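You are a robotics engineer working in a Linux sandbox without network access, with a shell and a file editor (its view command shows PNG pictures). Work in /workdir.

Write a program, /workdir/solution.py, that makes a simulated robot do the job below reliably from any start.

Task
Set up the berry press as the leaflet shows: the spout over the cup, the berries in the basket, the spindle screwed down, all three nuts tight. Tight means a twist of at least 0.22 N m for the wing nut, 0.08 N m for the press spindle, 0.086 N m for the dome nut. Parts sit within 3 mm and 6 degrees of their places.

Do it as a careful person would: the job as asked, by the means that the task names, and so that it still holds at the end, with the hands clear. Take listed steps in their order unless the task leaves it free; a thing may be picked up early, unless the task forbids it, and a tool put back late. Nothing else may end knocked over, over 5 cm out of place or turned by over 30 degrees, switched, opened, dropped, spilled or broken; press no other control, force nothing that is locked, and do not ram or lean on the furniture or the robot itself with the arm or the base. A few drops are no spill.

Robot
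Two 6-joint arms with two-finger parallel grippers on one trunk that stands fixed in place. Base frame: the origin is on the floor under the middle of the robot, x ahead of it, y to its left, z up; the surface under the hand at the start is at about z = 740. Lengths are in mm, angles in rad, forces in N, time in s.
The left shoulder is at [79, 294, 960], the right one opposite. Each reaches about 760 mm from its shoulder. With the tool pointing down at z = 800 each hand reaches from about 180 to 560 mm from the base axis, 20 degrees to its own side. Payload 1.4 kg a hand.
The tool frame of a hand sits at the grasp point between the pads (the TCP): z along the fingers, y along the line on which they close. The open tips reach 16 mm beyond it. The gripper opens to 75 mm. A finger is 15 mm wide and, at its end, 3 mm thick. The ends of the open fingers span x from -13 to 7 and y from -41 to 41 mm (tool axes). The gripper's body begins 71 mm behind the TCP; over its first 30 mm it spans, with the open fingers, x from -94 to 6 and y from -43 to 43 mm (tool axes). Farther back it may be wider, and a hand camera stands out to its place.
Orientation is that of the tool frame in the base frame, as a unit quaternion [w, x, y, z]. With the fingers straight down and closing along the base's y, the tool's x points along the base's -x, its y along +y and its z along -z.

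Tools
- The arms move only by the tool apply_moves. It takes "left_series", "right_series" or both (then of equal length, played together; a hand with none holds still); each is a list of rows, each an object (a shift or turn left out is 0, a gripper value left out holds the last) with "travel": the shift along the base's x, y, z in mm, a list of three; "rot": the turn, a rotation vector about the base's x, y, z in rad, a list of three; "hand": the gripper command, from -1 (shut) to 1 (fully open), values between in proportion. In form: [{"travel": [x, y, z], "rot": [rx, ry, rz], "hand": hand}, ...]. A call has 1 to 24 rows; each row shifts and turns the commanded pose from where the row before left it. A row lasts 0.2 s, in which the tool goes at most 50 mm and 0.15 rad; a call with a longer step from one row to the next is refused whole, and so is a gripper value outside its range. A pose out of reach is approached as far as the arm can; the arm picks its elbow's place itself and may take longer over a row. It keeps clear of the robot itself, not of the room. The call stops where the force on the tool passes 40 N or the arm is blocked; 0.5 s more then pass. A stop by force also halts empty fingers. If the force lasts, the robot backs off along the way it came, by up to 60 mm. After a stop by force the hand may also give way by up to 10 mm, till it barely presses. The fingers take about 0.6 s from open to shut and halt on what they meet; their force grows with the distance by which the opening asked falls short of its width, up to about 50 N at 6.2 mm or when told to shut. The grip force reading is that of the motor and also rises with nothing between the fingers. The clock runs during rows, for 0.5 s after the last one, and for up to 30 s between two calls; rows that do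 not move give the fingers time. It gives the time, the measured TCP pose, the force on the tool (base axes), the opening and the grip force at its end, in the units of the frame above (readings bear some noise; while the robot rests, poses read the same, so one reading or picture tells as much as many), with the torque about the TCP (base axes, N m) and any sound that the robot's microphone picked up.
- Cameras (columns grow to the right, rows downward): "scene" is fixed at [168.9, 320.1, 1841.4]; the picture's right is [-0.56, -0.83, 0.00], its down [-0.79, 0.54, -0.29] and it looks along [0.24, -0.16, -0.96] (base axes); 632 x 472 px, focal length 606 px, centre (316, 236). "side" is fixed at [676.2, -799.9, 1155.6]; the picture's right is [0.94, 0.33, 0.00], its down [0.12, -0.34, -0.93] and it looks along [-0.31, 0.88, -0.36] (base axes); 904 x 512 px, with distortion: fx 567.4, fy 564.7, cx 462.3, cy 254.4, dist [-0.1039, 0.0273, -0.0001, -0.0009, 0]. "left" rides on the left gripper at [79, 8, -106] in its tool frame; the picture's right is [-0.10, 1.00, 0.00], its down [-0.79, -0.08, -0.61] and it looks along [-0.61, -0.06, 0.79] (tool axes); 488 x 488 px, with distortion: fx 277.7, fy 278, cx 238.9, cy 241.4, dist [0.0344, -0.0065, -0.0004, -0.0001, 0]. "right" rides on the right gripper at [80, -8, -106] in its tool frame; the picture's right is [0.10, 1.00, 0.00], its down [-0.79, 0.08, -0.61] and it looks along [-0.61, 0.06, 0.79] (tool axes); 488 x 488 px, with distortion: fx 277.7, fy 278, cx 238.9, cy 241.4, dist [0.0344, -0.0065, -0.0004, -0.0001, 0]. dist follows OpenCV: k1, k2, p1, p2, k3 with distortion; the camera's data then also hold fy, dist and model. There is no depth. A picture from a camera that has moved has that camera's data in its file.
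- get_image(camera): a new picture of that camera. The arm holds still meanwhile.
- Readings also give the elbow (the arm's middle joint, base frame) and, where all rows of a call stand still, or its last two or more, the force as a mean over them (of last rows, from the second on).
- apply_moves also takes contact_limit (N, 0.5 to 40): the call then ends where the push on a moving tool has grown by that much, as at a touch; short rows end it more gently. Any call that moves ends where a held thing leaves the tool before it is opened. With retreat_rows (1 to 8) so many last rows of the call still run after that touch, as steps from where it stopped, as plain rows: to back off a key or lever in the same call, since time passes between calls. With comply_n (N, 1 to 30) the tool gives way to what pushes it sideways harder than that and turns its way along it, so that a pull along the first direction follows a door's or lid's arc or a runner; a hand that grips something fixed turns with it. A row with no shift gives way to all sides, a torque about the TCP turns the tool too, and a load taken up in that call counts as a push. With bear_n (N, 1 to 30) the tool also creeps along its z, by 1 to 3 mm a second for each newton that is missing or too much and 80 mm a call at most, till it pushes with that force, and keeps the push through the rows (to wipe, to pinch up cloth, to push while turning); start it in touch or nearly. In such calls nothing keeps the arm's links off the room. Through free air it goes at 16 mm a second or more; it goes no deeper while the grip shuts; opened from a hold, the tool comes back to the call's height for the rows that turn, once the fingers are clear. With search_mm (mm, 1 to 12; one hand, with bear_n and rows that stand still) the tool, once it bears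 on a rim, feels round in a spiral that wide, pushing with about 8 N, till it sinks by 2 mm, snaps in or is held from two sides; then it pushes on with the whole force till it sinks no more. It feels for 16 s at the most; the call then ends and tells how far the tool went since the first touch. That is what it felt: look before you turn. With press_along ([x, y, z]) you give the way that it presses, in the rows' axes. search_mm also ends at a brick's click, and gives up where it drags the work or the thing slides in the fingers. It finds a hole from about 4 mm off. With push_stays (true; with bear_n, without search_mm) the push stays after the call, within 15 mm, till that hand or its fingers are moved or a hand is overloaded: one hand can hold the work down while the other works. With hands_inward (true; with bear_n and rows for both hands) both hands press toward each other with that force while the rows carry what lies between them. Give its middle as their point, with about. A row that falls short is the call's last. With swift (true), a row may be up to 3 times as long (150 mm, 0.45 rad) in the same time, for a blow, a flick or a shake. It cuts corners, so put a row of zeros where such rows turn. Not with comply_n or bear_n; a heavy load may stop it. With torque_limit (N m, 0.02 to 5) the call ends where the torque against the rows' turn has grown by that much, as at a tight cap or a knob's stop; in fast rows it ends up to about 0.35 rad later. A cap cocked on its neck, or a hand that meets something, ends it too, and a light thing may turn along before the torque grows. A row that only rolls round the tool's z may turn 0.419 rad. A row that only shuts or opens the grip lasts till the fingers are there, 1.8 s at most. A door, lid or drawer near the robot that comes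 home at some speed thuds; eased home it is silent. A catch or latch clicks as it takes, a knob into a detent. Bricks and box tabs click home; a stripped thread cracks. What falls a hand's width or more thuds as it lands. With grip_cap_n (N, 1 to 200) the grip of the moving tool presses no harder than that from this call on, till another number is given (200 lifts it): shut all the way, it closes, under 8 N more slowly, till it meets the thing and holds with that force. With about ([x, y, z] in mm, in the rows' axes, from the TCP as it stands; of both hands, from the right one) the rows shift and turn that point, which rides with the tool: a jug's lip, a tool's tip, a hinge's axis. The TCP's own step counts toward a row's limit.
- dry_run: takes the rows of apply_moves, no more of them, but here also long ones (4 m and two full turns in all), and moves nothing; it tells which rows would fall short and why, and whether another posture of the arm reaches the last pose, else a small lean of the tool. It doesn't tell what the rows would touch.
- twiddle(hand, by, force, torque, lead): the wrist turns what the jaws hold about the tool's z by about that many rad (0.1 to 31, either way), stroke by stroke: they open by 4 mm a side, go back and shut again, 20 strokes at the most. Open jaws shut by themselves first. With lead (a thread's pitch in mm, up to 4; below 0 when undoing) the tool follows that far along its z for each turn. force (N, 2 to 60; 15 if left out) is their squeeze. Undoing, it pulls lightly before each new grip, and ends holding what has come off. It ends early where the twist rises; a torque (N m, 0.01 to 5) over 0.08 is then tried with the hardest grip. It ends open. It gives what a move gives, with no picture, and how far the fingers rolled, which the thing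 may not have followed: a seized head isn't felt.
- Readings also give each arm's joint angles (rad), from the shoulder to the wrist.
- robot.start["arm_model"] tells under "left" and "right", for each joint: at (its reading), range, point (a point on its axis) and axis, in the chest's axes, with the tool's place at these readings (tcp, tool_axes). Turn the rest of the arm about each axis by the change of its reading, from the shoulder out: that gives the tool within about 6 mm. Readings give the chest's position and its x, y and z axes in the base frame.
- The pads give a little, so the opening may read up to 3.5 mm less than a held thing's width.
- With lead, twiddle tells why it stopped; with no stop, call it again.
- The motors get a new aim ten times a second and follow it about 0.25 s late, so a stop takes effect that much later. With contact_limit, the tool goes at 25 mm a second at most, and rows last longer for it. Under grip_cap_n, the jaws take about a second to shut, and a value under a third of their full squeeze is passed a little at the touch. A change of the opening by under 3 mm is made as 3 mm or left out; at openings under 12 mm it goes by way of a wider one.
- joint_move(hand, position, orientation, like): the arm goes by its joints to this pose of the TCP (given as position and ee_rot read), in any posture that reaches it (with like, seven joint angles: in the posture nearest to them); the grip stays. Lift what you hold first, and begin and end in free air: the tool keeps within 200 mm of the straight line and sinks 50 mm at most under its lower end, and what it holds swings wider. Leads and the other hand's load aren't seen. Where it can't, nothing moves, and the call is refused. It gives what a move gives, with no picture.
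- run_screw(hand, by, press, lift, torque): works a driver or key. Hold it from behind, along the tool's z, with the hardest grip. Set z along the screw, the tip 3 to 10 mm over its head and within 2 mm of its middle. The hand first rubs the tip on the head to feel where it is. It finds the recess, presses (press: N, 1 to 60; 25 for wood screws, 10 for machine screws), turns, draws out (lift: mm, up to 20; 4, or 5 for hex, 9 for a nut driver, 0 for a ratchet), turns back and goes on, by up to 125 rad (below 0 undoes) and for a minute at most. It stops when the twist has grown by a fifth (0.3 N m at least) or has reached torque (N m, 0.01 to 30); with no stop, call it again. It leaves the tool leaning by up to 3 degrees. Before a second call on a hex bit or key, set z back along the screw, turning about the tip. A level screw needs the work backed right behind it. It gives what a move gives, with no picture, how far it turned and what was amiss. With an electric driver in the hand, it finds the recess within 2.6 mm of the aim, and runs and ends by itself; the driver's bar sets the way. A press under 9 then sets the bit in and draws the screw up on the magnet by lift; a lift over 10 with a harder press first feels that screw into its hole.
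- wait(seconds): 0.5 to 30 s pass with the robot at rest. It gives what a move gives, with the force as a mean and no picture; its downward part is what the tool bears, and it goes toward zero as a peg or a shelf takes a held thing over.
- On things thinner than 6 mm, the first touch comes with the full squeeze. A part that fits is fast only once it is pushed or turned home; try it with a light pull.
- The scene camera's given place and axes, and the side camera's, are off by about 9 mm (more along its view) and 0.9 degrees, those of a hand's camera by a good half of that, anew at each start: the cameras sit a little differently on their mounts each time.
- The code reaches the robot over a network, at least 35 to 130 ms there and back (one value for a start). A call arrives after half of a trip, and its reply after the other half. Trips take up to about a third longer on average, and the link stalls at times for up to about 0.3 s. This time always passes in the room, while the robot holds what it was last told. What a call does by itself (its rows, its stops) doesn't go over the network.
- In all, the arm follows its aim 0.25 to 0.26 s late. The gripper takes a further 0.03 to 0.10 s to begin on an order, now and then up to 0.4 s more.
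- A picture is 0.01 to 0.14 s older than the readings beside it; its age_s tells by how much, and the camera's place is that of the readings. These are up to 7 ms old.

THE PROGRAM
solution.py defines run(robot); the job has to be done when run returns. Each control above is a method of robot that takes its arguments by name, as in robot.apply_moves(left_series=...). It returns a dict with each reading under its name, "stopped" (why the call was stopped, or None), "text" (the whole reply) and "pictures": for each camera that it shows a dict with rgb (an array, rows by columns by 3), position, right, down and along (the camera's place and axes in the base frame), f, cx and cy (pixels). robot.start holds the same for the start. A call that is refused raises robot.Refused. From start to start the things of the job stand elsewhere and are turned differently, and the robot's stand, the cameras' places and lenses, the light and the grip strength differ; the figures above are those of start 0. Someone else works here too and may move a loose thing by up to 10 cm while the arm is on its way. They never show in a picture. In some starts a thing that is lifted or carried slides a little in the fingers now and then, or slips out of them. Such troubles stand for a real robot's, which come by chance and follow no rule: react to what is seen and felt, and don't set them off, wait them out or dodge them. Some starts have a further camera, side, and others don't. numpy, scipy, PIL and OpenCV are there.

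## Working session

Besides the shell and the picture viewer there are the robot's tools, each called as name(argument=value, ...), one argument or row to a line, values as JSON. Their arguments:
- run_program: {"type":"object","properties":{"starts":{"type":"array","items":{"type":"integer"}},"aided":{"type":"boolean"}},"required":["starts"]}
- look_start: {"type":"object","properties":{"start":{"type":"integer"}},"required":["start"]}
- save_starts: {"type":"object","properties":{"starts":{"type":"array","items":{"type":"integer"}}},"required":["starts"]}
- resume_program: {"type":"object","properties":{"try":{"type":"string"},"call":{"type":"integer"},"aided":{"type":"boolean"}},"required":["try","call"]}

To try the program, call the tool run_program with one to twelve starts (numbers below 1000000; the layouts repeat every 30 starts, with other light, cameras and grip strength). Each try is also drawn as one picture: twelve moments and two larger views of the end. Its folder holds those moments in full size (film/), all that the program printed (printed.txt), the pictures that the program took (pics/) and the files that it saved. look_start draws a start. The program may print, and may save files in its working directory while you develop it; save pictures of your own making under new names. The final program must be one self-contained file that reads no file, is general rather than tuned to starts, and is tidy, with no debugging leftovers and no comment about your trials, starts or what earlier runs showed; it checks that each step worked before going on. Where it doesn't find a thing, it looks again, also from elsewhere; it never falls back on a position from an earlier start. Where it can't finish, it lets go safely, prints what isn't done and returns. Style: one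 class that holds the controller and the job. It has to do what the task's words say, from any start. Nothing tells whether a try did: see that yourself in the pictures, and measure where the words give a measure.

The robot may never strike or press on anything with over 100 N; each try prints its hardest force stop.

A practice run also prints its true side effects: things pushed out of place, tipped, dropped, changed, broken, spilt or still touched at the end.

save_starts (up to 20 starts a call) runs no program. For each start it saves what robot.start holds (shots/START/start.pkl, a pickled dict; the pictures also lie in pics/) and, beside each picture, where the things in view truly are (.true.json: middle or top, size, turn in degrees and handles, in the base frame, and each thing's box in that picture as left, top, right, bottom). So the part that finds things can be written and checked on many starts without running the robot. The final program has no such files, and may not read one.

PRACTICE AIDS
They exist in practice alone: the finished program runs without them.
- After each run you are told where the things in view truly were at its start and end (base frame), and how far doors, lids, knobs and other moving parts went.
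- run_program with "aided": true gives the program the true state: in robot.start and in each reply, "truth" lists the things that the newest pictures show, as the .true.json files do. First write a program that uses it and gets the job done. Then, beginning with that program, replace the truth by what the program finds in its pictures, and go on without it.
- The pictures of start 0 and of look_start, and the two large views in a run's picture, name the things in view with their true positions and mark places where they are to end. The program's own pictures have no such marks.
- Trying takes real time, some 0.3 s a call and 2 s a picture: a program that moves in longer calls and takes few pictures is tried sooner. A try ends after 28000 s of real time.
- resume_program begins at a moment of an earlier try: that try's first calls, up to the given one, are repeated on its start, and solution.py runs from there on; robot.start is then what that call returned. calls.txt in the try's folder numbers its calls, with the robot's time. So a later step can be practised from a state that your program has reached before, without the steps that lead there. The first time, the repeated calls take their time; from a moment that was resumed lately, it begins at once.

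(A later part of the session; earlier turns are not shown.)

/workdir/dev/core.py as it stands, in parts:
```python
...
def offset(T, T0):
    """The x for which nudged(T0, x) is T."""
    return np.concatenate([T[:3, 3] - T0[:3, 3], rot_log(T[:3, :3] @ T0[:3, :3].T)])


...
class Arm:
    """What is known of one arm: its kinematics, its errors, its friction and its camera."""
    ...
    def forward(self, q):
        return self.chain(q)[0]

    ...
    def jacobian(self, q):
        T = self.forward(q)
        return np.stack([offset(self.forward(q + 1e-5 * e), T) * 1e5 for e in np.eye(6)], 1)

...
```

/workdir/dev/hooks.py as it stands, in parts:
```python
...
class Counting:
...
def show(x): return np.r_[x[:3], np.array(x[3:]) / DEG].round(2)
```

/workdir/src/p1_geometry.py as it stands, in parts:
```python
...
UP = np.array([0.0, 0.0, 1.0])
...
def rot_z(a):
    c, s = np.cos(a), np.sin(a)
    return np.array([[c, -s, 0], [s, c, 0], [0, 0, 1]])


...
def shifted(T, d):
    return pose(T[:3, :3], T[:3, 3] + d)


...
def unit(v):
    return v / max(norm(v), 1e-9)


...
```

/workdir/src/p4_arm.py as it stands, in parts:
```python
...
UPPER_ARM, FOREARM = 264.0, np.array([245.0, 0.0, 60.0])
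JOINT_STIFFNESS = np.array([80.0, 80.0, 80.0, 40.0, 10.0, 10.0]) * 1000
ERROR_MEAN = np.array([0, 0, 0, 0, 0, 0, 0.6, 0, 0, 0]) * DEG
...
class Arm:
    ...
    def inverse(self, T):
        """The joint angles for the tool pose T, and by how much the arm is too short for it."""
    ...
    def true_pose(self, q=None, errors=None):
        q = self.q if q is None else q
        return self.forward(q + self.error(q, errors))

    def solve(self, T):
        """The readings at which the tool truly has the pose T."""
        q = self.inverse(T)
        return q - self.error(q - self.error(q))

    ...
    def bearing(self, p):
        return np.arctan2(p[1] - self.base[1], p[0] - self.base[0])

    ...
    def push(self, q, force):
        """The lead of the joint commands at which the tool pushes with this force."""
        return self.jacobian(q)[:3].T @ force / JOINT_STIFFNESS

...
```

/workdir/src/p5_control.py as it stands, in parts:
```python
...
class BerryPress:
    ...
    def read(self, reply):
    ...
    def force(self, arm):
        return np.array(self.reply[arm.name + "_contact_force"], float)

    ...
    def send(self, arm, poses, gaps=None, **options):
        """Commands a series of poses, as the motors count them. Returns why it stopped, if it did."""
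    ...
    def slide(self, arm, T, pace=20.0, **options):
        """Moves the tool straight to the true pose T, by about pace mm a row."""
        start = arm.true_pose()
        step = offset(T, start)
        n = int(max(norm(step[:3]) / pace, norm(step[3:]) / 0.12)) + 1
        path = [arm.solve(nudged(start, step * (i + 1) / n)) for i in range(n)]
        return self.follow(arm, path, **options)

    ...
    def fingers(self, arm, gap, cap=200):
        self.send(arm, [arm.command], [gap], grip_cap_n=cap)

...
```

```bash
cd /workdir; cat src/p5_control.py dev/hooks.py dev/t_drag.py dev/build.py; cat runs/009_start4/out.txt; ls runs/009_start4 runs/009_start4/*/
```

```text
# ---------------------------------------------------------------- the job

class Trouble(Exception):
    """A step did not go as it should."""


class BerryPress:
    def __init__(self, robot):
        self.robot = robot
        self.left, self.right = self.arms = Arm("left"), Arm("right")
        self.place = {}
        self.fitted = {}
        self.sightings = []
        self.frame_places = []
        self.reply = None
        self.read(robot.start)
        for arm in self.arms:
            arm.command = arm.forward(arm.q)

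    # ------------------------------------------------------------ controls

    def read(self, reply):
        self.reply = reply
        for arm in self.arms:
            w, *v = unit(np.array(reply[arm.name + "_ee_rot"], float))
            R = rot_exp(2 * np.arctan2(norm(v), w) * unit(np.array(v)))
            arm.q = arm.inverse(pose(R, reply[arm.name + "_position"]))
            arm.gap = reply[arm.name + "_finger_gap"]
        return reply

    def force(self, arm):
        return np.array(self.reply[arm.name + "_contact_force"], float)

    def lose_track(self, arm):
        """After a stop or a built-in motion, the command lies about where the tool is."""
        arm.command = arm.forward(arm.q)
        arm.lead_covariance[:, 0, 0] += 0.01 ** 2

    def send(self, arm, poses, gaps=None, **options):
        """Commands a series of poses, as the motors count them. Returns why it stopped, if it did."""
        rows, last = [], arm.command
        for i, T in enumerate(poses):
            step = offset(T, last)
            n = int(max(norm(step[:3]) / 49, norm(step[3:]) / (0.44 if options.get("swift") else 0.148))) + 1
            row = {"travel": (step[:3] / n).tolist(), "rot": (step[3:] / n).tolist()}
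            if gaps is not None and gaps[i] is not None:
                row["hand"] = float(np.clip(gaps[i] / 37.5 - 1, -1, 1))
            rows += [row] * n
            last = T
        for i in range(0, len(rows), 24):
            reply = self.read(self.robot.apply_moves(**{arm.name + "_series": rows[i:i + 24]}, **options))
            if reply["stopped"]:
                self.lose_track(arm)
                return reply["stopped"]
        arm.command = last
        return None

    def follow(self, arm, path, gap=None, force=None, free=True, **options):
        """Leads the joints through a series of readings, making up for their friction.

        With force, the tool comes to push that hard at the end of the path.
        """
        before, poses, ways = arm.q, [], np.zeros(6)
        lead = arm.inverse(arm.command) - arm.q
        for i, (a, b) in enumerate(zip([arm.q, *path], path)):
            going = np.abs(b - a) > 0.0012 / len(path)
            ways = np.where(going, np.sign(b - a), ways)
            lead = np.where(going, arm.lead[:, 0] + ways * arm.lead[:, 1], lead)
            extra = 0 if force is None else arm.push(b, force) * (i + 1) / len(path)
            poses.append(arm.forward(np.clip(b + lead + extra, JOINT_LOW - 0.06 * (np.arange(6) == 2), JOINT_HIGH)))
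        stopped = self.send(arm, poses, [gap] * len(poses), **options)
        if free and not stopped and force is None:
            arm.learn(before, ways)
        return stopped

    def slide(self, arm, T, pace=20.0, **options):
        """Moves the tool straight to the true pose T, by about pace mm a row."""
        start = arm.true_pose()
        step = offset(T, start)
        n = int(max(norm(step[:3]) / pace, norm(step[3:]) / 0.12)) + 1
        path = [arm.solve(nudged(start, step * (i + 1) / n)) for i in range(n)]
        return self.follow(arm, path, **options)

    def settle(self, arm, T, within=1.0, tries=3, **options):
        """Goes to T and corrects till the readings agree with it."""
        for i in range(tries):
            miss = offset(T, arm.true_pose())
            if norm(miss[:3]) + 60 * norm(miss[3:]) < within and (i or not options):
                break
            if self.slide(arm, T, **options):
                raise Trouble("the %s arm was stopped on its way" % arm.name)

    def fingers(self, arm, gap, cap=200):
        self.send(arm, [arm.command], [gap], grip_cap_n=cap)

    # ------------------------------------------------------------ looking

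    def look(self, arm):
        view = View(self.robot.get_image(camera=arm.name)["pictures"][arm.name], arm.true_pose() @ arm.mount)
        view.blockers = [(finger_solids(arm.gap, 1.2) + [RAIL], arm.true_pose())]
        return view

    def fit_mount(self, arm, pictures):
        """Finds where the camera sits on the hand from the fingers in (picture, opening) pairs."""
        nominal = Arm(arm.name).mount
        prior = np.diag(1 / np.array([4, 4, 4, 0.005, 0.005, 0.005]) ** 2)
        views = [(View(picture), finger_solids(gap)) for picture, gap in pictures]
        for spread in (12, 9, 6, 4, 3, 2, 1.5, 1, 1):
            rows = []
            for view, solids in views:
                view.T = arm.mount
                points, pixels, normals, weights = view.samples(solids, pose())
                distance, clear = view.nearest_edges(pixels, normals, spread)
                G = np.stack([((pixels - view.project(points + 0.01 * e)) * normals).sum(1) * 100 for e in np.eye(3)], 1)
                rows.append(np.column_stack([G, np.cross(points - arm.mount[:3, 3], G), distance, weights * clear]))
            rows = np.vstack(rows)
            J, distance, x = rows[:, :6], rows[:, 6], np.zeros(6)
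            for _ in range(4):
                trust = rows[:, 7] / (1 + (2 * (distance - J @ x) / spread) ** 2) ** 1.5 * 1.3 / spread ** 2
                x = np.linalg.solve(J.T * trust @ J + prior, J.T * trust @ distance - prior @ offset(arm.mount, nominal))
            arm.mount = nudged(arm.mount, x)
        return (rows[:, 7] * (np.abs(distance - J @ x) < 0.7)).sum() / rows[:, 7].sum()

    def sight_frame(self, arm, view, radius=6.0, turn=0.0, others=()):
        """Fits the frame to a hand's picture. Returns its pose as this arm's readings would have it."""
        guess, solids = self.place["frame"], SOLIDS["frame"]
        poses = [guess @ pose(rot_z(a)) for a in np.arange(-turn, turn + 1e-6, 2 * DEG)]
        heights = (0,) if radius < 10 else (-5, 0, 5, 10)
        found = view.search(solids, poses, disc_of_shifts(radius, max(1.5, radius / 14), heights), others)
        if not found:
            return None
        spreads = (3, 2, 1.5, 1.2, 1, 1) if radius < 10 else (8, 6, 5, 4, 3, 2, 1.5, 1, 1)
        T, share, information = view.fit(solids, found[0][1], [10, 10, 6, 0.04, 0.04, 0.1], others, spreads)
        if share < 0.35:
            return None
        self.sightings.append((arm, arm.q, inv(arm.true_pose()) @ T, information, len(self.frame_places) - 1))
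        return T

    def calibrate(self):
        """Fits both arms' joint errors and the frame's places to all sightings of the frame."""
        n = len(ERROR_MEAN)
        sightings = self.sightings[:10] + self.sightings[10:][-24:]
        weights = []
        for arm, q, seen, information, _ in sightings:
            play = np.array([0.1, 0.1, 0.15, 0.2, 0.2, 0.2]) * DEG
            J = arm.jacobian(q)
            J[:3] += np.cross(J[3:].T, arm.forward(q)[:3, :3] @ seen[:3, 3]).T
            covariance = inv(information + np.eye(6) * 1e-3) + (J * play ** 2) @ J.T + np.diag([0.1] * 3 + [1e-6] * 3)
            weights.append(inv(np.linalg.cholesky(covariance)))
        start = np.concatenate([self.left.errors, self.right.errors, np.ravel(self.frame_places)])

        def misses(x):
            errors = {self.left: x[:n], self.right: x[n:2 * n]}
            out = [(errors[arm] - ERROR_MEAN) / ERROR_SPREAD for arm in self.arms] + [(x - start)[2 * n:] / 300]
            for (arm, q, seen, _, k), W in zip(sightings, weights):
                out.append(W @ offset(arm.true_pose(q, errors[arm]) @ seen, flat(*x[2 * n + 3 * k:][:3])))
            return np.concatenate(out)

        scale = np.concatenate([ERROR_SPREAD, ERROR_SPREAD, np.tile([5, 5, 0.03], len(self.frame_places))])
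        result = least_squares(misses, start, x_scale=scale, loss="soft_l1", f_scale=2.0, max_nfev=6)
        self.left.errors, self.right.errors = result.x[:n], result.x[n:2 * n]
        self.frame_places = list(result.x[2 * n:].reshape(-1, 3))
        self.place["frame"] = flat(*self.frame_places[-1])
        return result

import sys, pickle, time, os
np.set_printoptions(precision=2, suppress=True, linewidth=200)
sys.stdout = open('out.txt', 'w', buffering=1)
NAMES = {'berry press frame': 'frame', 'enamel juice cup': 'cup', 'spouted juice pan': 'pan', 'grooved drain disc': 'disc',
         'perforated press basket': 'basket', 'muslin berry parcel': 'berries', 'pressing plate': 'plate', 'press yoke': 'yoke',
         'cross handle': 'handle', 'wing nut': 'wing', 'press spindle': 'spindle', 'dome nut': 'dome', 'spindle holder': 'holder', 'leaflet': 'leaflet'}
def truth_poses(things):
    out = {}
    for t in things:
        k = NAMES.get(t['name'], t['name']); c = np.array(t['centre']); R = rot_z(t['yaw'] * DEG)
        if k == 'wing': k = 'wing 2' if 'wing 1' in out else 'wing 1'
        p = c + R @ [0, {'frame': 34, 'pan': 16}.get(k, 0), 0]; p[2] = t['foot_top_z'][0]
        out[k] = pose(R, p)
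    return out
class Counting:
    def __init__(s, robot): s.r = robot; s.n = 0; s.start = robot.start; s.Refused = robot.Refused; s.log = []; s.truth = robot.start.get('truth')
    def __getattr__(s, k):
        f = getattr(s.r, k)
        def g(**kw):
            r = f(**kw); s.n += 1
            if 'truth' in r and r['truth']: s.truth = r['truth']
            return r
        return g
def overlay(view, items, name, sc=2):
    im = cv2.resize(view.rgb[:, :, ::-1], None, fx=sc, fy=sc, interpolation=cv2.INTER_CUBIC)
    for (solids, T, others), col in zip(items, [(0, 255, 0), (255, 255, 0), (255, 0, 255), (0, 255, 255)] * 5):
        for u, v in view.samples(solids, T, others)[1]:
            cv2.circle(im, (int(((u + .5) * sc - .5) * 16), int(((v + .5) * sc - .5) * 16)), 9, col, -1, cv2.LINE_AA, 4)
    os.makedirs('ov', exist_ok=True); cv2.imwrite('ov/%s.jpg' % name, im, [1, 92])
def show(x): return np.r_[x[:3], np.array(x[3:]) / DEG].round(2)
def run(robot):
    robot = Counting(robot); j = BerryPress(robot)
    P = truth_poses(robot.start['truth']); F = P['frame']; j.place['frame'] = F; j.frame_places = [np.r_[F[:2, 3], yaw_of(F)]]
    for arm in j.arms:
        pics = [(robot.start['pictures'][arm.name], 75)]
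        j.fingers(arm, 30); pics.append((robot.get_image(camera=arm.name)['pictures'][arm.name], 30)); j.fingers(arm, 75)
        print('mount', j.fit_mount(arm, pics), show(offset(arm.mount, Arm(arm.name).mount)))
    def sight(arm, tag, radius=20, turn=4 * DEG):
        v = j.look(arm); T = j.sight_frame(arm, v, radius, turn)
        if T is None: print('no frame'); return
        overlay(v, [(SOLIDS['frame'], T, ())], tag); print('seen', show(offset(T, j.place['frame'])))
        t = time.time(); r = j.calibrate(); print('  cal', r.cost, arm.errors / DEG, j.frame_places[-1], time.time() - t)
    for arm in j.arms:
        b = arm.bearing(F[:3, 3]); u = rot_z(b)[:, 0]
        for k, (r, z, tilt, roll) in enumerate([(-60, 975, 15, 0), (-50, 975, 20, 60), (-50, 975, 20, -60), (-120, 960, 5, 0)]):
            T = pose(aim(b, tilt * DEG, roll * DEG), [*(F[:3, 3] + r * u)[:2], z])
            print(arm.name, 'reach', arm.reaches(T))
            if not arm.reaches(T): continue
            for i in range(3):
                j.slide(arm, T, pace=40); print('   miss', show(offset(arm.true_pose(), T)), (arm.lead.T * 1000).round())
            sight(arm, arm.name + str(k))
        j.slide(arm, pose(aim(0, 10 * DEG), (300, 400 * arm.side, 980)), pace=40)
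    arm = j.left; F = j.place['frame']
    post = min((apply(F, (x, 0, 0)) for x in (-80, 80)), key=arm.distance); b = arm.bearing(post); u = rot_z(b)[:, 0]
    G = pose(aim(b, 40 * DEG), post + 85 * UP + 4 * u)
    print('grasp', G[:3, 3], arm.solve(G))
    j.slide(arm, shifted(G, -110 * u + 100 * UP), pace=40, gap=45); j.settle(arm, shifted(G, -60 * u)); sight(arm, 'pre', 6, 0)
    j.settle(arm, G); j.fingers(arm, 0); print('gap', arm.gap, j.force(arm))
    pickle.dump((j.arms, j.place, j.frame_places, j.sightings, G), open('state.pkl', 'wb')); print('calls', robot.n)
    rec = []
    def rep(tag):
        q = robot.get_image(camera='scene'); t = [t for t in q['truth'] if 'frame' in t['name']][0]
        print(tag, 'F', j.force(arm), j.reply['left_moment'], 'dev', show(offset(arm.true_pose(), G)), 'lead', ((arm.inverse(arm.command) - arm.q) * 1000).round(), t['centre'], t['yaw'], t['tilt'], j.reply['stopped'])
        rec.append((arm.q, arm.inverse(arm.command), j.force(arm), j.reply['left_moment']))
    for f in (5, 10, 15, 20, 25, 30):
        j.follow(arm, [arm.solve(G)] * 3, force=-f * u); rep(f)
        if norm(offset(arm.true_pose(), G)[:3]) > 25 or j.reply['stopped']: break
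    j.follow(arm, [arm.q] * 3, free=False); rep('rest')
    G = arm.true_pose()
    for f in (5, 10, 15, 20, 25):
        j.follow(arm, [arm.solve(G)] * 3, force=f * UP); rep(f)
        if norm(offset(arm.true_pose(), G)[:3]) > 20 or j.reply['stopped']: break
    j.slide(arm, G, free=False, pace=3); rep('down')
    j.fingers(arm, 45); j.slide(arm, shifted(arm.true_pose(), -70 * u + 30 * UP))
    pickle.dump(rec, open('rec.pkl', 'wb'))
import glob,sys
src=''.join(open(f).read() for f in sorted(glob.glob('/workdir/src/p*.py')))
open('/workdir/dev/core.py','w').write(src)
if len(sys.argv)>1 and sys.argv[1]=='final':
    open('/workdir/solution.py','w').write(src)
elif len(sys.argv)>1:
    open('/workdir/solution.py','w').write(src+'\n'+open('/workdir/dev/hooks.py').read()+'\n'+open(sys.argv[1]).read())
mount 0.8410434621101681 [4.34 3.35 2.38 0.21 0.02 0.22]
mount 0.7940384066701305 [ 0.31 -1.01  5.94 -0.48 -0.06  0.19]
left reach True
   miss [-3.9   0.71 -3.    0.45  1.5  -0.22] [[ -0. -17.  23. -27.   5.   1.]
 [  5.   8.   8.   1.   7.   6.]]
   miss [ 2.94 -1.01  2.33 -0.06 -0.87  0.15] [[ -0. -20.  34. -27.   1.   0.]
 [  5.  11.  18.   1.   4.   5.]]
   miss [ 0.09  1.42 -3.9   0.02 -0.06  0.14] [[  1. -10.   9. -27.   1.   0.]
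 [  4.   5.   4.   1.   4.   5.]]
seen [-15.73   8.42  -9.95  -0.73   4.74   3.19]
  cal 44.92455705782395 [ 1.39 -0.47 -0.51 -1.6   2.64  0.19  0.53 -0.08 -0.03 -0.  ] [541.15  50.1   -1.79] 0.011455297470092773
left reach True
   miss [ 3.83 -0.44 -0.48 -0.26 -1.07  0.08] [[ 2. -6. -4. -3. -2.  1.]
 [ 4.  5.  4.  1.  4.  5.]]
   miss [ 1.03 -0.19 -1.46 -0.15 -0.18  0.19] [[ 2. -5. -9.  3. -2.  1.]
 [ 4.  6.  7.  4.  4.  5.]]
   miss [-0.09 -0.16  1.64 -0.02 -0.17 -0.01] [[ 2. -4. -8.  3. -2.  1.]
 [ 4.  6.  6.  4.  4.  5.]]
seen [ 2.6  -0.66 -1.06 -0.11  1.36  3.43]
  cal 47.08412284729244 [ 1.47 -0.53 -0.46 -1.71  1.98 -2.66  0.52 -0.08 -0.03 -0.  ] [542.68  48.34  -1.77] 0.01033782958984375
left reach True
   miss [ 0.44 -1.83  0.11 -0.17 -0.01 -0.05] [[ 0. -8. -0.  1. -0. -0.]
 [ 4.  6.  7.  4.  4.  5.]]
   miss [ 0.61  0.61 -0.3  -0.11  0.09  0.12] [[ 1. -9.  1.  0.  1. -1.]
 [ 3.  6.  7.  4.  4.  5.]]
   miss [-0.13 -1.13 -0.29 -0.06  0.06 -0.2 ] [[  1. -10.   2.   0.   2.  -1.]
 [  2.   7.   7.   4.   4.   5.]]
seen [ 0.46  3.28  0.83  0.64  0.91 -0.79]
  cal 25.151907481944413 [ 1.81 -0.48 -0.19 -2.97  2.62 -1.47  0.53 -0.03 -0.06  0.  ] [549.97  45.87  -1.78] 0.019606828689575195
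left reach False
right reach False
right reach False
right reach False
right reach False
grasp [570.68 122.75 825.  ] [0.3  0.74 1.57 0.2  1.53 0.03]
seen [ 1.14 -2.51 -1.2  -0.24  0.38  1.41]
  cal 11.005314214098249 [ 1.15 -0.79  0.13 -3.36  2.12 -2.55  0.68  0.02 -0.02  0.01] [552.13  48.89  -1.77] 0.03054976463317871
gap 13.8 [-10.2   3.8  11.4]
runs/009_start4:
calls.txt
film
film.png
out.txt
ov
pics
printed.txt
solution.py
state.pkl

runs/009_start4/film/:
00_0s.png
01_7s.png
02_7s.png
03_12s.png
04_18s.png
05_18s.png
06_23s.png
07_23s.png
08_29s.png
09_35s.png
10_35s.png
11_35s.png

runs/009_start4/ov/:
left0.jpg
left1.jpg
left2.jpg
pre.jpg

runs/009_start4/pics/:
000_left.json
000_left.png
000_right.json
000_right.png
000_scene.json
000_scene.png
000_side.json
000_side.png
002_left.json
002_left.png
005_right.json
005_right.png
011_left.json
011_left.png
016_left.json
016_left.png
021_left.json
021_left.png
030_left.json
030_left.png
```

View /workdir/runs/009_start4/film.png

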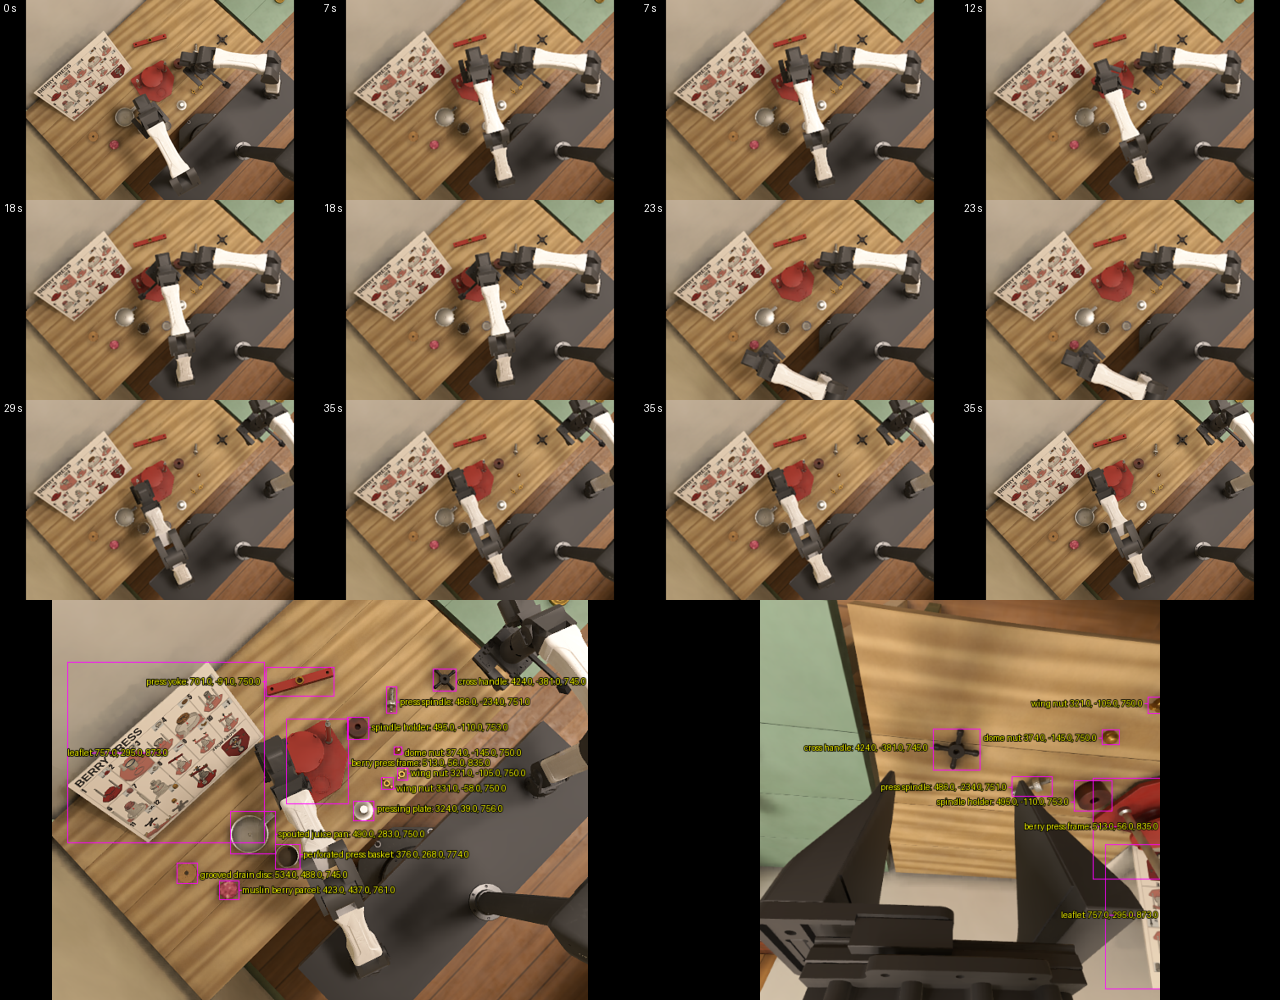

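```bash
cd /workdir/runs/009_start4; cat printed.txt | tail -30; cut -c1-200 calls.txt | tail -12; python3 -c "
import cv2,numpy as np
ims=[cv2.resize(cv2.imread('ov/%s.jpg'%n),(700,700),interpolation=cv2.INTER_AREA) for n in ['left0','left1','left2','pre']]
cv2.imwrite('/workdir/tmp/a.jpg',np.vstack([np.hstack(ims[:2]),np.hstack(ims[2:])]))"
```

```text
Traceback (most recent call last):
  File "solution.py", line 746, in run
    pickle.dump((j.arms, j.place, j.frame_places, j.sightings, G), open('state.pkl', 'wb')); print('calls', robot.n)
    ~~~~~~~~~~~^^^^^^^^^^^^^^^^^^^^^^^^^^^^^^^^^^^^^^^^^^^^^^^^^^^^^^^^^^^^^^^^^^^^^^^^^^^^
_pickle.PicklingError: Can't pickle <class '<run_path>.Arm'>: import of module '<run_path>' failed
18 19.4 s get_image
19 23.0 s apply_moves
20 25.2 s apply_moves
21 27.4 s apply_moves
22 29.2 s apply_moves
23 30.0 s apply_moves
24 30.8 s apply_moves
25 30.9 s get_image
26 32.3 s apply_moves
27 33.1 s apply_moves
28 33.9 s apply_moves
29 35.1 s apply_moves
```

View /workdir/tmp/a.jpg

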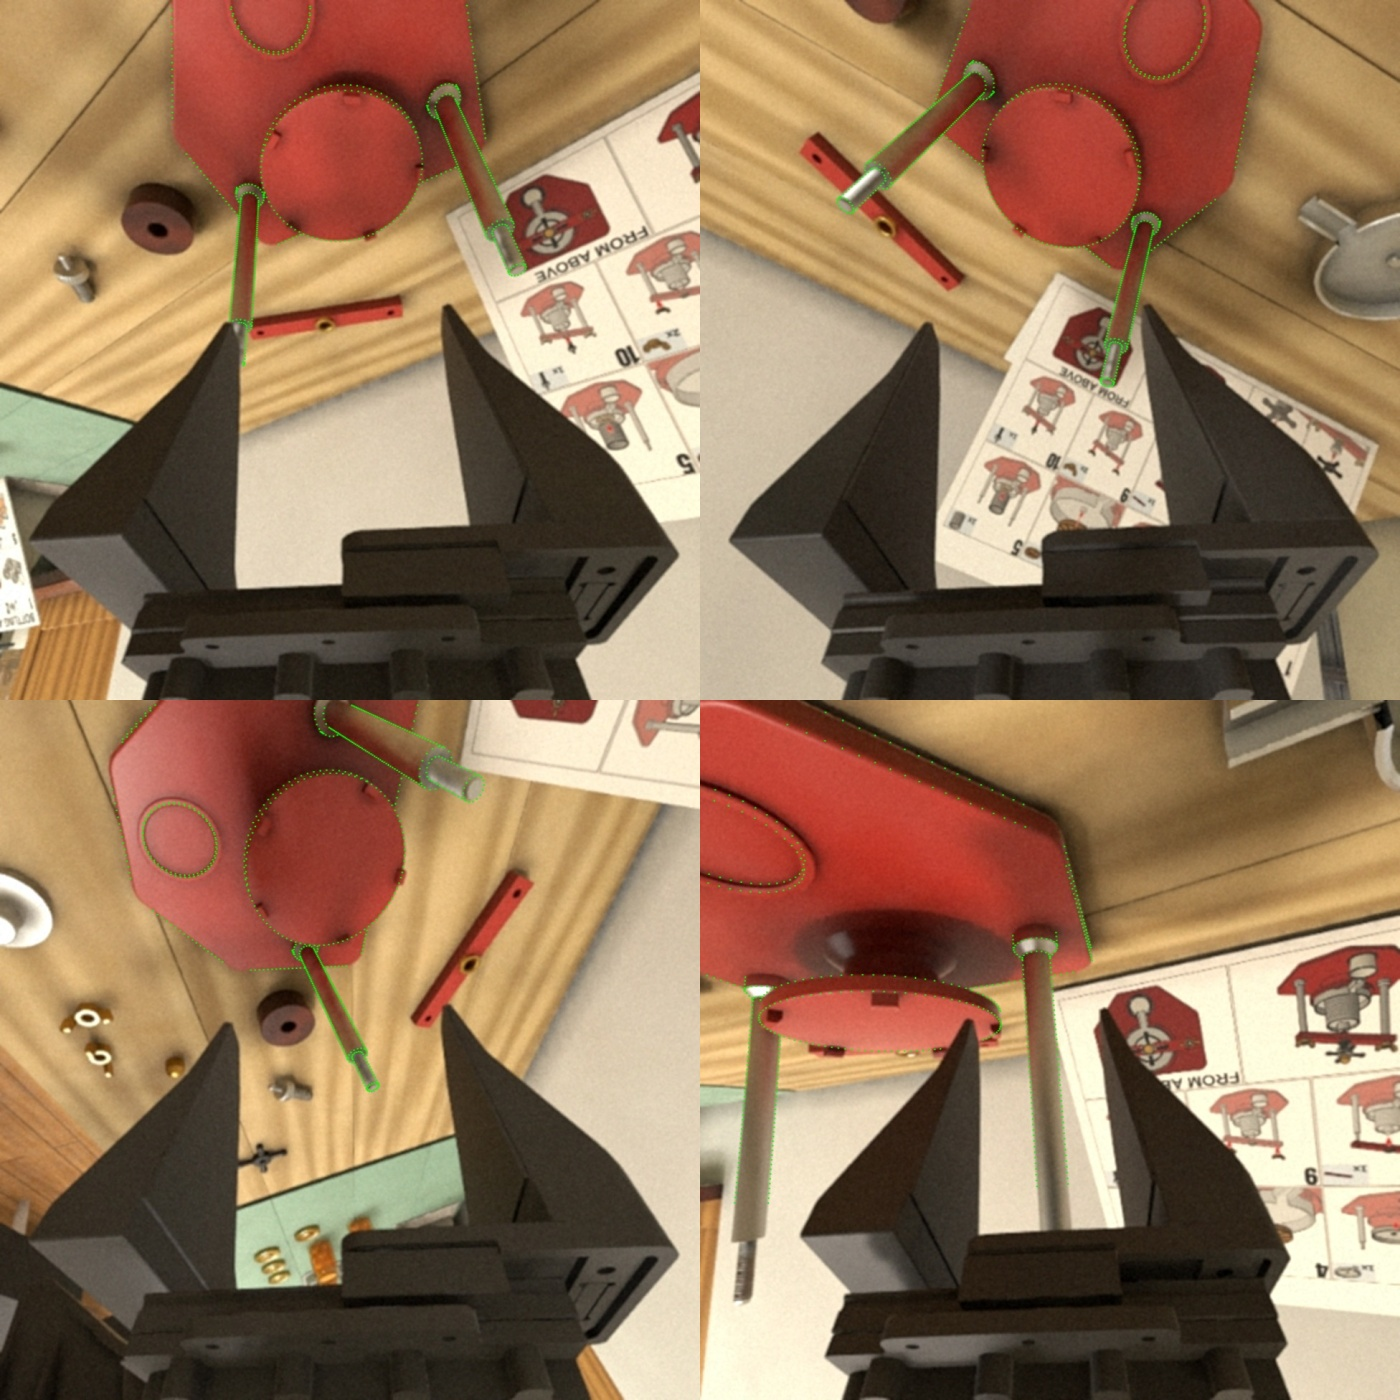

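```bash
cd /workdir; cat tmp/lay.py | head -20; python3 -c "
import sys; sys.path.insert(0,'tmp')
import json
for s in (4,3):
  d=json.load(open('shots/%d/pics/000_scene.true.json'%s))
  d=d if isinstance(d,list) else d.get('things',d)
  for t in d: print(t)
" | cut -c1-420
```

```text
import pickle, json, numpy as np, glob, cv2
def truth(st):
    th={}
    for f in sorted(glob.glob(f'/workdir/shots/{st}/pics/*.true.json')):
        for t in json.load(open(f))['things']:
            th[(t['name'],tuple(t['centre']))]=t
    return list(th.values())
if __name__=='__main__':
  ims=[]
  for st in range(30):
    im=np.full((230,380,3),255,np.uint8)
    P=lambda x,y:(int(190-y*0.23),int(215-x*0.23))
    for sy in (300,-300):
        cv2.circle(im,P(60,sy),3,(0,0,0),-1)
        cv2.circle(im,P(60,sy),int(0.23*560),(200,200,200),1)
    for t in truth(st):
        c=t['centre'];s=t['size'];a=np.radians(t['yaw'])
        if 'press spindle' in t['name']: s=[74,26]
        R=np.array([[np.cos(a),-np.sin(a)],[np.sin(a),np.cos(a)]])
        pts=np.array([P(*(R@np.array([i*s[0]/2,j*s[1]/2])+c[:2])) for i,j in((1,1),(1,-1),(-1,-1),(-1,1))])
{'name': 'berry press frame', 'centre': [505.0, 56.0, 830.0], 'size': [210.0, 188.0, 181.0], 'yaw': -102.0, 'tilt': 0, 'foot_top_z': [740.0, 921.0], 'box': [248, 142, 350, 241]}
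{'name': 'enamel juice cup', 'centre': [302.0, 175.0, 757.0], 'size': [48.0, 46.0, 34.0], 'yaw': 83.0, 'tilt': 0, 'foot_top_z': [740.0, 774.0], 'box': [327, 286, 342, 308]}
{'name': 'spouted juice pan', 'centre': [490.0, 283.0, 750.0], 'size': [100.0, 132.0, 20.0], 'yaw': -2.0, 'tilt': 0, 'foot_top_z': [740.0, 760.0], 'box': [210, 250, 261, 299]}
{'name': 'grooved drain disc', 'centre': [534.0, 488.0, 745.0], 'size': [53.0, 53.0, 10.0], 'yaw': 160.0, 'tilt': 0, 'foot_top_z': [740.0, 750.0], 'box': [147, 310, 171, 334]}
{'name': 'perforated press basket', 'centre': [376.0, 268.0, 774.0], 'size': [60.0, 60.0, 68.0], 'yaw': -31.0, 'tilt': 0, 'foot_top_z': [740.0, 808.0]}
{'name': 'muslin berry parcel', 'centre': [423.0, 437.0, 761.0], 'size': [48.0, 47.0, 42.0], 'yaw': -68.0, 'tilt': 0, 'foot_top_z': [740.0, 782.0], 'box': [197, 331, 220, 353]}
{'name': 'pressing plate', 'centre': [324.0, 39.0, 756.0], 'size': [53.0, 53.0, 32.0], 'yaw': 138.0, 'tilt': 0, 'foot_top_z': [740.0, 772.0], 'box': [355, 237, 379, 260]}
{'name': 'press yoke', 'centre': [701.0, -91.0, 750.0], 'size': [188.0, 24.0, 21.0], 'yaw': 63.0, 'tilt': 0, 'foot_top_z': [740.0, 761.0], 'box': [252, 79, 332, 113]}
{'name': 'cross handle', 'centre': [424.0, -381.0, 745.0], 'size': [78.0, 78.0, 11.0], 'yaw': 86.0, 'tilt': 0, 'foot_top_z': [740.0, 751.0], 'box': [449, 81, 476, 107]}
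{'name': 'wing nut', 'centre': [321.0, -105.0, 750.0], 'size': [40.0, 18.0, 21.0], 'yaw': 95.0, 'tilt': 0, 'foot_top_z': [740.0, 761.0], 'box': [407, 198, 419, 212]}
{'name': 'wing nut', 'centre': [331.0, -58.0, 750.0], 'size': [40.0, 18.0, 21.0], 'yaw': 0.0, 'tilt': 0, 'foot_top_z': [740.0, 761.0], 'box': [388, 209, 402, 223]}
{'name': 'press spindle', 'centre': [486.0, -234.0, 751.0], 'size': [26.0, 26.0, 74.0], 'yaw': -112.0, 'tilt': 82, 'foot_top_z': [731.0, 772.0], 'box': [394, 102, 406, 125]}
{'name': 'dome nut', 'centre': [374.0, -145.0, 750.0], 'size': [19.0, 19.0, 20.0], 'yaw': 107.0, 'tilt': 0, 'foot_top_z': [740.0, 759.0]}
{'name': 'spindle holder', 'centre': [495.0, -110.0, 753.0], 'size': [56.0, 56.0, 26.0], 'yaw': -90.0, 'tilt': 0, 'foot_top_z': [740.0, 766.0], 'box': [348, 138, 371, 164]}
{'name': 'berry press frame', 'centre': [349.0, 38.0, 830.0], 'size': [210.0, 188.0, 181.0], 'yaw': -3.0, 'tilt': 0, 'foot_top_z': [740.0, 921.0], 'box': [290, 213, 388, 325]}
{'name': 'enamel juice cup', 'centre': [533.0, 85.0, 757.0], 'size': [48.0, 46.0, 34.0], 'yaw': -149.0, 'tilt': 0, 'foot_top_z': [740.0, 774.0], 'box': [286, 181, 308, 205]}
{'name': 'spouted juice pan', 'centre': [486.0, 301.0, 750.0], 'size': [100.0, 132.0, 20.0], 'yaw': -91.0, 'tilt': 0, 'foot_top_z': [740.0, 760.0], 'box': [182, 211, 230, 272]}
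{'name': 'grooved drain disc', 'centre': [346.0, 197.0, 745.0], 'size': [53.0, 53.0, 10.0], 'yaw': 151.0, 'tilt': 0, 'foot_top_z': [740.0, 750.0], 'box': [258, 277, 283, 303]}
{'name': 'perforated press basket', 'centre': [282.0, 436.0, 774.0], 'size': [60.0, 60.0, 68.0], 'yaw': -135.0, 'tilt': 0, 'foot_top_z': [740.0, 808.0], 'box': [144, 336, 183, 368]}
{'name': 'muslin berry parcel', 'centre': [468.0, 419.0, 761.0], 'size': [48.0, 47.0, 42.0], 'yaw': -73.0, 'tilt': 0, 'foot_top_z': [740.0, 782.0], 'box': [141, 252, 167, 274]}
{'name': 'pressing plate', 'centre': [450.0, -276.0, 756.0], 'size': [53.0, 53.0, 32.0], 'yaw': 24.0, 'tilt': 0, 'foot_top_z': [740.0, 772.0], 'box': [450, 175, 473, 198]}
{'name': 'press yoke', 'centre': [547.0, -153.0, 750.0], 'size': [188.0, 24.0, 21.0], 'yaw': 107.0, 'tilt': 0, 'foot_top_z': [740.0, 761.0], 'box': [359, 135, 433, 189]}
{'name': 'cross handle', 'centre': [637.0, 37.0, 745.0], 'size': [78.0, 78.0, 11.0], 'yaw': 99.0, 'tilt': 0, 'foot_top_z': [740.0, 751.0], 'box': [289, 133, 321, 163]}
{'name': 'wing nut', 'centre': [590.0, -360.0, 750.0], 'size': [40.0, 18.0, 21.0], 'yaw': 31.0, 'tilt': 0, 'foot_top_z': [740.0, 761.0], 'box': [469, 114, 484, 127]}
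{'name': 'wing nut', 'centre': [252.0, -229.0, 750.0], 'size': [40.0, 18.0, 21.0], 'yaw': -120.0, 'tilt': 0, 'foot_top_z': [740.0, 761.0], 'box': [465, 272, 484, 281]}
{'name': 'press spindle', 'centre': [680.0, -113.0, 751.0], 'size': [26.0, 26.0, 74.0], 'yaw': 18.0, 'tilt': 82, 'foot_top_z': [731.0, 772.0], 'box': [346, 106, 378, 119]}
{'name': 'dome nut', 'centre': [378.0, -286.0, 750.0], 'size': [19.0, 19.0, 20.0], 'yaw': 36.0, 'tilt': 0, 'foot_top_z': [740.0, 759.0], 'box': [473, 210, 483, 220]}
{'name': 'spindle holder', 'centre': [445.0, -110.0, 753.0], 'size': [56.0, 56.0, 26.0], 'yaw': -90.0, 'tilt': 0, 'foot_top_z': [740.0, 766.0], 'box': [380, 194, 407, 221]}
{'name': 'leaflet', 'centre': [723.0, 338.0, 873.0], 'size': [420.0, 193.0, 265.0], 'yaw': -89.0, 'tilt': 0, 'foot_top_z': [740.0, 1005.0], 'box': [4, 34, 268, 215]}
```

```bash
cd /workdir; python3 - <<'E'
s=open('dev/hooks.py').read()
s+='''
def save_state(j, name, **extra):
    d = dict(vars(j)); d.pop('robot'); d.pop('reply')
    class P(pickle.Pickler):
        def persistent_id(s, o): return o.name if isinstance(o, Arm) else None
    with open(name, 'wb') as f: P(f).dump((d, [dict(vars(a)) for a in j.arms], extra, j.robot.n))
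    print('CHECKPOINT', name, 'call', j.robot.n)
def load_state(j, name):
    class U(pickle.Unpickler):
        def persistent_load(s, k): return j.left if k == 'left' else j.right
    d, arms, extra, n = U(open(name, 'rb')).load()
    vars(j).update(d); j.robot.n = n
    for a, v in zip(j.arms, arms): vars(a).update(v)
    return extra
'''
open('dev/hooks.py','w').write(s)
s=open('dev/t_drag.py').read()
s=s.replace("post + 85 * UP + 4 * u","post + 108 * UP + 4 * u")
s=s.replace("pickle.dump((j.arms, j.place, j.frame_places, j.sightings, G), open('state.pkl', 'wb')); print('calls', robot.n)","save_state(j, 'state.pkl', G=G)")
open('dev/t_drag.py','w').write(s)
E
python3 dev/build.py dev/t_drag.py
```

```text
(no output)
```

run_program(
  starts=[4],
  aided=true,
)

```text
start 4: the program ran to its end; ended at 58 s after 59 calls; force stops 1, the hardest at 40 N; side effects: none; picture: runs/010_start4/film.png
truly, at the start (base frame, mm): berry press frame middle [505.0, 56.0, 830.0], turned -102.0 degrees; enamel juice cup middle [302.0, 175.0, 757.0], turned 83.0 degrees; spouted juice pan middle [490.0, 283.0, 750.0], turned -2.0 degrees; grooved drain disc middle [534.0, 488.0, 745.0], turned 160.0 degrees; perforated press basket middle [376.0, 268.0, 774.0], turned -31.0 degrees; muslin berry parcel middle [423.0, 437.0, 761.0], turned -68.0 degrees; pressing plate middle [324.0, 39.0, 756.0], turned 138.0 degrees; press yoke middle [701.0, -91.0, 750.0], turned 63.0 degrees; cross handle middle [424.0, -381.0, 745.0], turned 86.0 degrees; wing nut middle [321.0, -105.0, 750.0], turned 95.0 degrees; wing nut middle [331.0, -58.0, 750.0], turned 0.0 degrees; press spindle middle [486.0, -234.0, 751.0], turned -112.0 degrees; dome nut middle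 [374.0, -145.0, 750.0], turned 107.0 degrees; spindle holder middle [495.0, -110.0, 753.0], turned -90.0 degrees
truly, at the end (base frame, mm): berry press frame middle [500.0, 58.0, 830.0], turned -98.0 degrees; enamel juice cup middle [302.0, 175.0, 757.0], turned 83.0 degrees; spouted juice pan middle [490.0, 283.0, 750.0], turned -2.0 degrees; grooved drain disc middle [534.0, 488.0, 745.0], turned 160.0 degrees; perforated press basket middle [376.0, 268.0, 774.0], turned -31.0 degrees; muslin berry parcel middle [423.0, 437.0, 761.0], turned -68.0 degrees; pressing plate middle [324.0, 39.0, 756.0], turned 138.0 degrees; press yoke middle [701.0, -91.0, 750.0], turned 63.0 degrees; cross handle middle [424.0, -381.0, 745.0], turned 86.0 degrees; wing nut middle [321.0, -105.0, 750.0], turned 95.0 degrees; wing nut middle [331.0, -58.0, 750.0], turned 0.0 degrees; press spindle middle [486.0, -234.0, 751.0], turned -112.0 degrees; dome nut middle [374.0, -145.0, 750.0], turned 107.0 degrees; spindle holder middle [495.0, -110.0, 753.0], turned -90.0 degrees; leaflet middle [757.0, 295.0, 873.0], turned -91.0 degrees
```

```bash
cd /workdir; tail -22 runs/010_start4/out.txt
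```

```text
right reach False
right reach False
right reach False
right reach False
grasp [577.45 135.07 848.  ] [0.31 0.7  1.53 0.28 1.54 0.05]
seen [ 0.95 -0.69 -1.4  -0.05 -0.15  0.42]
  cal 10.163316626267846 [-0.   -0.41 -0.53 -3.15  1.91 -3.06  0.75 -0.09  0.28 -0.  ] [558.17  57.66  -1.76] 0.047182559967041016
gap 13.6 [-3.5  1.4 -0.2]
CHECKPOINT state.pkl call 31
5 F [ 2.2 -1.2  1.8] [0.08, 0.14, 0.06] dev [ 0.32 -0.57 -0.64 -0.08  0.07 -0.04] lead [-7. 18. 10. 31.  2. -8.] [505.0, 56.0, 830.0] -102.0 0 None
10 F [ 1.6 -0.1  2.6] [-0.04, -0.08, 0.09] dev [-0.11 -0.46 -1.11 -0.22 -0.42 -0.18] lead [-6.  6. 29. 68.  1. -6.] [505.0, 56.0, 830.0] -102.0 0 None
15 F [ 2.7 -2.6  4.6] [0.09, 0.05, 0.07] dev [-0.49 -0.16 -1.54 -0.2  -0.28 -0.17] lead [ -4.  39.  33. 103.  -0.   5.] [505.0, 56.0, 830.0] -102.0 0 None
20 F [ 6.4 -1.9  7.1] [0.06, 0.09, -0.1] dev [-2.36 -2.65 -1.92 -0.2  -0.33 -0.54] lead [ -1.  49.  45. 136.  -2.   5.] [505.0, 56.0, 830.0] -102.0 0 None
25 F [ 7.7 -2.4  8.9] [0.12, 0.04, -0.06] dev [-3.01  0.44 -2.98 -0.38 -0.77 -0.2 ] lead [ -5.  65.  41. 187.  -5.   4.] [505.0, 56.0, 830.0] -102.0 0 None
30 F [ 5.2 -1.3  9.4] [0.15, 0.07, 0.04] dev [-3.29  0.63 -3.3  -0.22 -0.68 -0.28] lead [ -2.  72.  62. 212.  -8.   5.] [505.0, 56.0, 830.0] -102.0 0 None
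rest F [ 4.5 -2.2  9.7] [0.11, 0.01, -0.02] dev [-3.29  0.63 -3.6  -0.22 -0.68 -0.28] lead [ -2.  71.  62. 213.  -8.   5.] [505.0, 56.0, 830.0] -102.0 0 None
5 F [ 3.4 -2.5  4.5] [0.12, -0.18, 0.09] dev [ 0.51 -0.18  0.57 -0.21  0.03 -0.08] lead [ -0.  39.  44. 197.  -7.   6.] [505.0, 56.0, 830.0] -102.0 0 None
10 F [  7.   -1.3 -11.4] [-0.1, -0.04, -0.08] dev [ 4.06 -3.69  5.1  -0.74 -1.   -0.06] lead [ -0. -73. -31. -23.   1.   3.] [505.0, 56.0, 830.0] -102.0 0 None
15 F [  4.6  -1.8 -14.1] [-0.05, -0.16, 0.07] dev [ 4.08 -0.41  5.31 -0.72 -0.59  0.4 ] lead [ -4. -79. -48. -38.  -2. -11.] [505.0, 56.0, 831.0] -101.0 0 None
20 F [ -0.9   0.1 -15.7] [-0.06, -0.14, 0.11] dev [ 2.62 -2.91  5.88 -0.58 -0.4   0.07] lead [   0. -110.  -66.  -70.   -6.   -8.] [504.0, 56.0, 830.0] -101.0 0 None
25 F [  1.4   0.7 -18.5] [-0.08, -0.13, 0.06] dev [-0.95  1.34  7.65 -0.34  0.82  0.53] lead [  -3. -134.  -81. -119.   -9.  -10.] [501.0, 57.0, 831.0] -99.0 0 None
down F [-3.1  0.8  9.1] [-0.04, 0.09, 0.02] dev [-6.11  1.53  3.19  0.37  1.66  0.23] lead [  2.  25.  14. -57.   2. -11.] [500.0, 58.0, 830.0] -98.0 0 None
```

```bash
cd /workdir; cat > tmp/stiff.py <<'E'
import sys,pickle; sys.path.insert(0,'dev')
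from core import *
np.set_printoptions(precision=2,suppress=True,linewidth=200)
a=Arm('left')
for q,qc,F,M in pickle.load(open('runs/010_start4/rec.pkl','rb')):
    J=a.jacobian(q); tau=-(J[:3].T@F/1000+J[3:].T@np.array(M))
    print('tau',tau,'lead',((qc-q)*1000).round(),'cmd off',offset(a.forward(qc),a.forward(q))*[1,1,1,57,57,57])
E
python3 tmp/stiff.py; cat runs/010_start4/printed.txt | tail; python3 -c "
import pickle; d=pickle.load(open('/workdir/shots/4/start.pkl','rb')); print(d['text'][:3000])"
```

```text
tau [-0.17  1.05  1.24  0.58  0.02 -0.06] lead [-7. 18. 10. 31.  2. -8.] cmd off [-10.25   7.86 -15.24   1.33   3.03   0.13]
tau [ 0.31  1.6   1.47  0.71 -0.1  -0.07] lead [-6.  6. 29. 68.  1. -6.] cmd off [-23.49  11.24 -19.4    2.02   5.56   0.12]
tau [-0.78  2.67  2.57  1.16  0.19 -0.1 ] lead [ -4.  39.  33. 103.  -0.   5.] cmd off [-37.5   13.82 -38.46   2.85   9.54   0.45]
tau [0.04 4.31 4.46 2.13 0.02 0.08] lead [ -1.  49.  45. 136.  -2.   5.] cmd off [-51.28  16.34 -48.89   3.81  12.57   0.23]
tau [ 0.03  5.41  5.57  2.67 -0.03  0.08] lead [ -5.  65.  41. 187.  -5.   4.] cmd off [-63.95  21.62 -57.71   4.73  16.05   0.31]
tau [ 0.26  5.3   4.81  2.09 -0.14  0.02] lead [ -2.  72.  62. 212.  -8.   5.] cmd off [-79.05  24.37 -66.62   5.46  18.97   0.15]
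tau [-0.36  5.47  4.86  2.11  0.09  0.02] lead [ -2.  71.  62. 213.  -8.   5.] cmd off [-79.05  24.37 -66.32   5.46  18.97   0.15]
tau [-0.59  2.9   2.96  1.5   0.05 -0.04] lead [ -0.  39.  44. 197.  -7.   6.] cmd off [-63.62  18.89 -47.39   4.34  15.38   0.15]
tau [ 0.47 -4.92 -1.57  0.27 -0.16  0.08] lead [ -0. -73. -31. -23.   1.   3.] cmd off [19.82 -6.29 52.15 -2.29 -6.83  0.18]
tau [-0.06 -6.44 -3.08 -0.37 -0.12 -0.02] lead [ -4. -79. -48. -38.  -2. -11.] cmd off [28.14 -6.6  63.84 -2.51 -9.09 -0.33]
tau [ 0.01 -7.94 -5.51 -1.81 -0.13 -0.05] lead [   0. -110.  -66.  -70.   -6.   -8.] cmd off [ 38.37 -13.25  92.51  -4.2  -13.35  -0.61]
tau [ 0.64 -9.05 -5.76 -1.61 -0.33  0.04] lead [  -3. -134.  -81. -119.   -9.  -10.] cmd off [ 50.97 -15.14 119.09  -5.62 -18.18  -0.6 ]
tau [-0.1   4.09  1.92  0.17  0.15 -0.09] lead [  2.  25.  14. -57.   2. -11.] cmd off [  4.67  -1.51 -11.04   0.14  -1.16  -0.55]
time_s: 0.0
left_position: [320.8, 227.3, 1009.5]
left_ee_rot: [-0.006, 0.001, 1.0, 0.005]
left_contact_force: [-0.6, 1.2, 0.4]
left_moment: [0.03, 0.02, -0.03]
left_finger_gap: 75.0
left_grasp_force: 0.1
left_joint angles: [0.239, 0.176, 0.0, 1.518, 1.461, 1.578, 0.236]
left_elbow: [124.9, 284.0, 1219.9]
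right_position: [322.3, -93.9, 973.7]
right_ee_rot: [0.006, -0.002, 1.0, 0.0]
right_contact_force: [-0.3, -0.2, 0.1]
right_moment: [-0.01, 0.02, 0.01]
right_finger_gap: 75.0
right_grasp_force: 0.0
right_joint angles: [0.597, 0.367, 0.0, 1.412, 1.353, 1.578, 0.593]
right_elbow: [155.1, -236.1, 1205.9]
chest position: [0.1, -0.0, 960.1]
chest axes: [[1.0, -0.0002, 0.0], [0.0002, 1.0, 0.0], [0.0, 0.0, 1.0]]
```

```bash
cd /workdir; sed -i 's/JOINT_STIFFNESS = np.array(\[80.0, 80.0, 80.0, 40.0, 10.0, 10.0\])/JOINT_STIFFNESS = np.array([80.0, 80.0, 80.0, 10.0, 10.0, 10.0])/' src/p4_arm.py
cat > dev/t_drag2.py <<'E'
def run(robot):
    robot = Counting(robot); j = BerryPress(robot)
    G = load_state(j, '/workdir/runs/010_start4/state.pkl')['G']; arm = j.left
    def rep(tag):
        q = robot.get_image(camera='scene'); t = [t for t in q['truth'] if 'frame' in t['name']][0]
        print(tag, 'F', j.force(arm), j.reply['left_moment'], 'dev', show(offset(arm.true_pose(), goal)), 'lead', ((arm.inverse(arm.command) - arm.q) * 1000).round(), t['centre'], t['yaw'], t['tilt'], j.reply['stopped'])
    u = unit(np.array([-1, 0.1, 0.])); goal = G = arm.true_pose()
    F = 10 * UP
    def go(goal, F, n=3):
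        q = arm.solve(goal); qc = q + arm.push(q, F); q0 = arm.inverse(arm.command)
        return j.send(arm, [arm.forward(q0 + (qc - q0) * (i + 1) / n) for i in range(n)])
    go(goal, F); rep('lift')
    for i in range(16):
        s = min((arm.true_pose() - G)[:3, 3] @ u + 15, 140)
        goal = shifted(G, s * u)
        if go(goal, F): break
        miss = offset(goal, arm.true_pose())[:3] * (1, 1, 0)
        rep(str(F.round(1)))
        F = F + 0.3 * miss
        if s == 140 and norm(miss) < 4: break
    goal = arm.true_pose(); go(goal, 0 * F); goal = arm.true_pose(); go(goal, 0 * F); rep('rest')
    j.fingers(arm, 45); b = rot_z(arm.bearing(goal[:3, 3]))[:, 0]; j.slide(arm, shifted(arm.true_pose(), -50 * b + 50 * UP)); rep('off')
E
python3 dev/build.py dev/t_drag2.py
```

```text
(no output)
```

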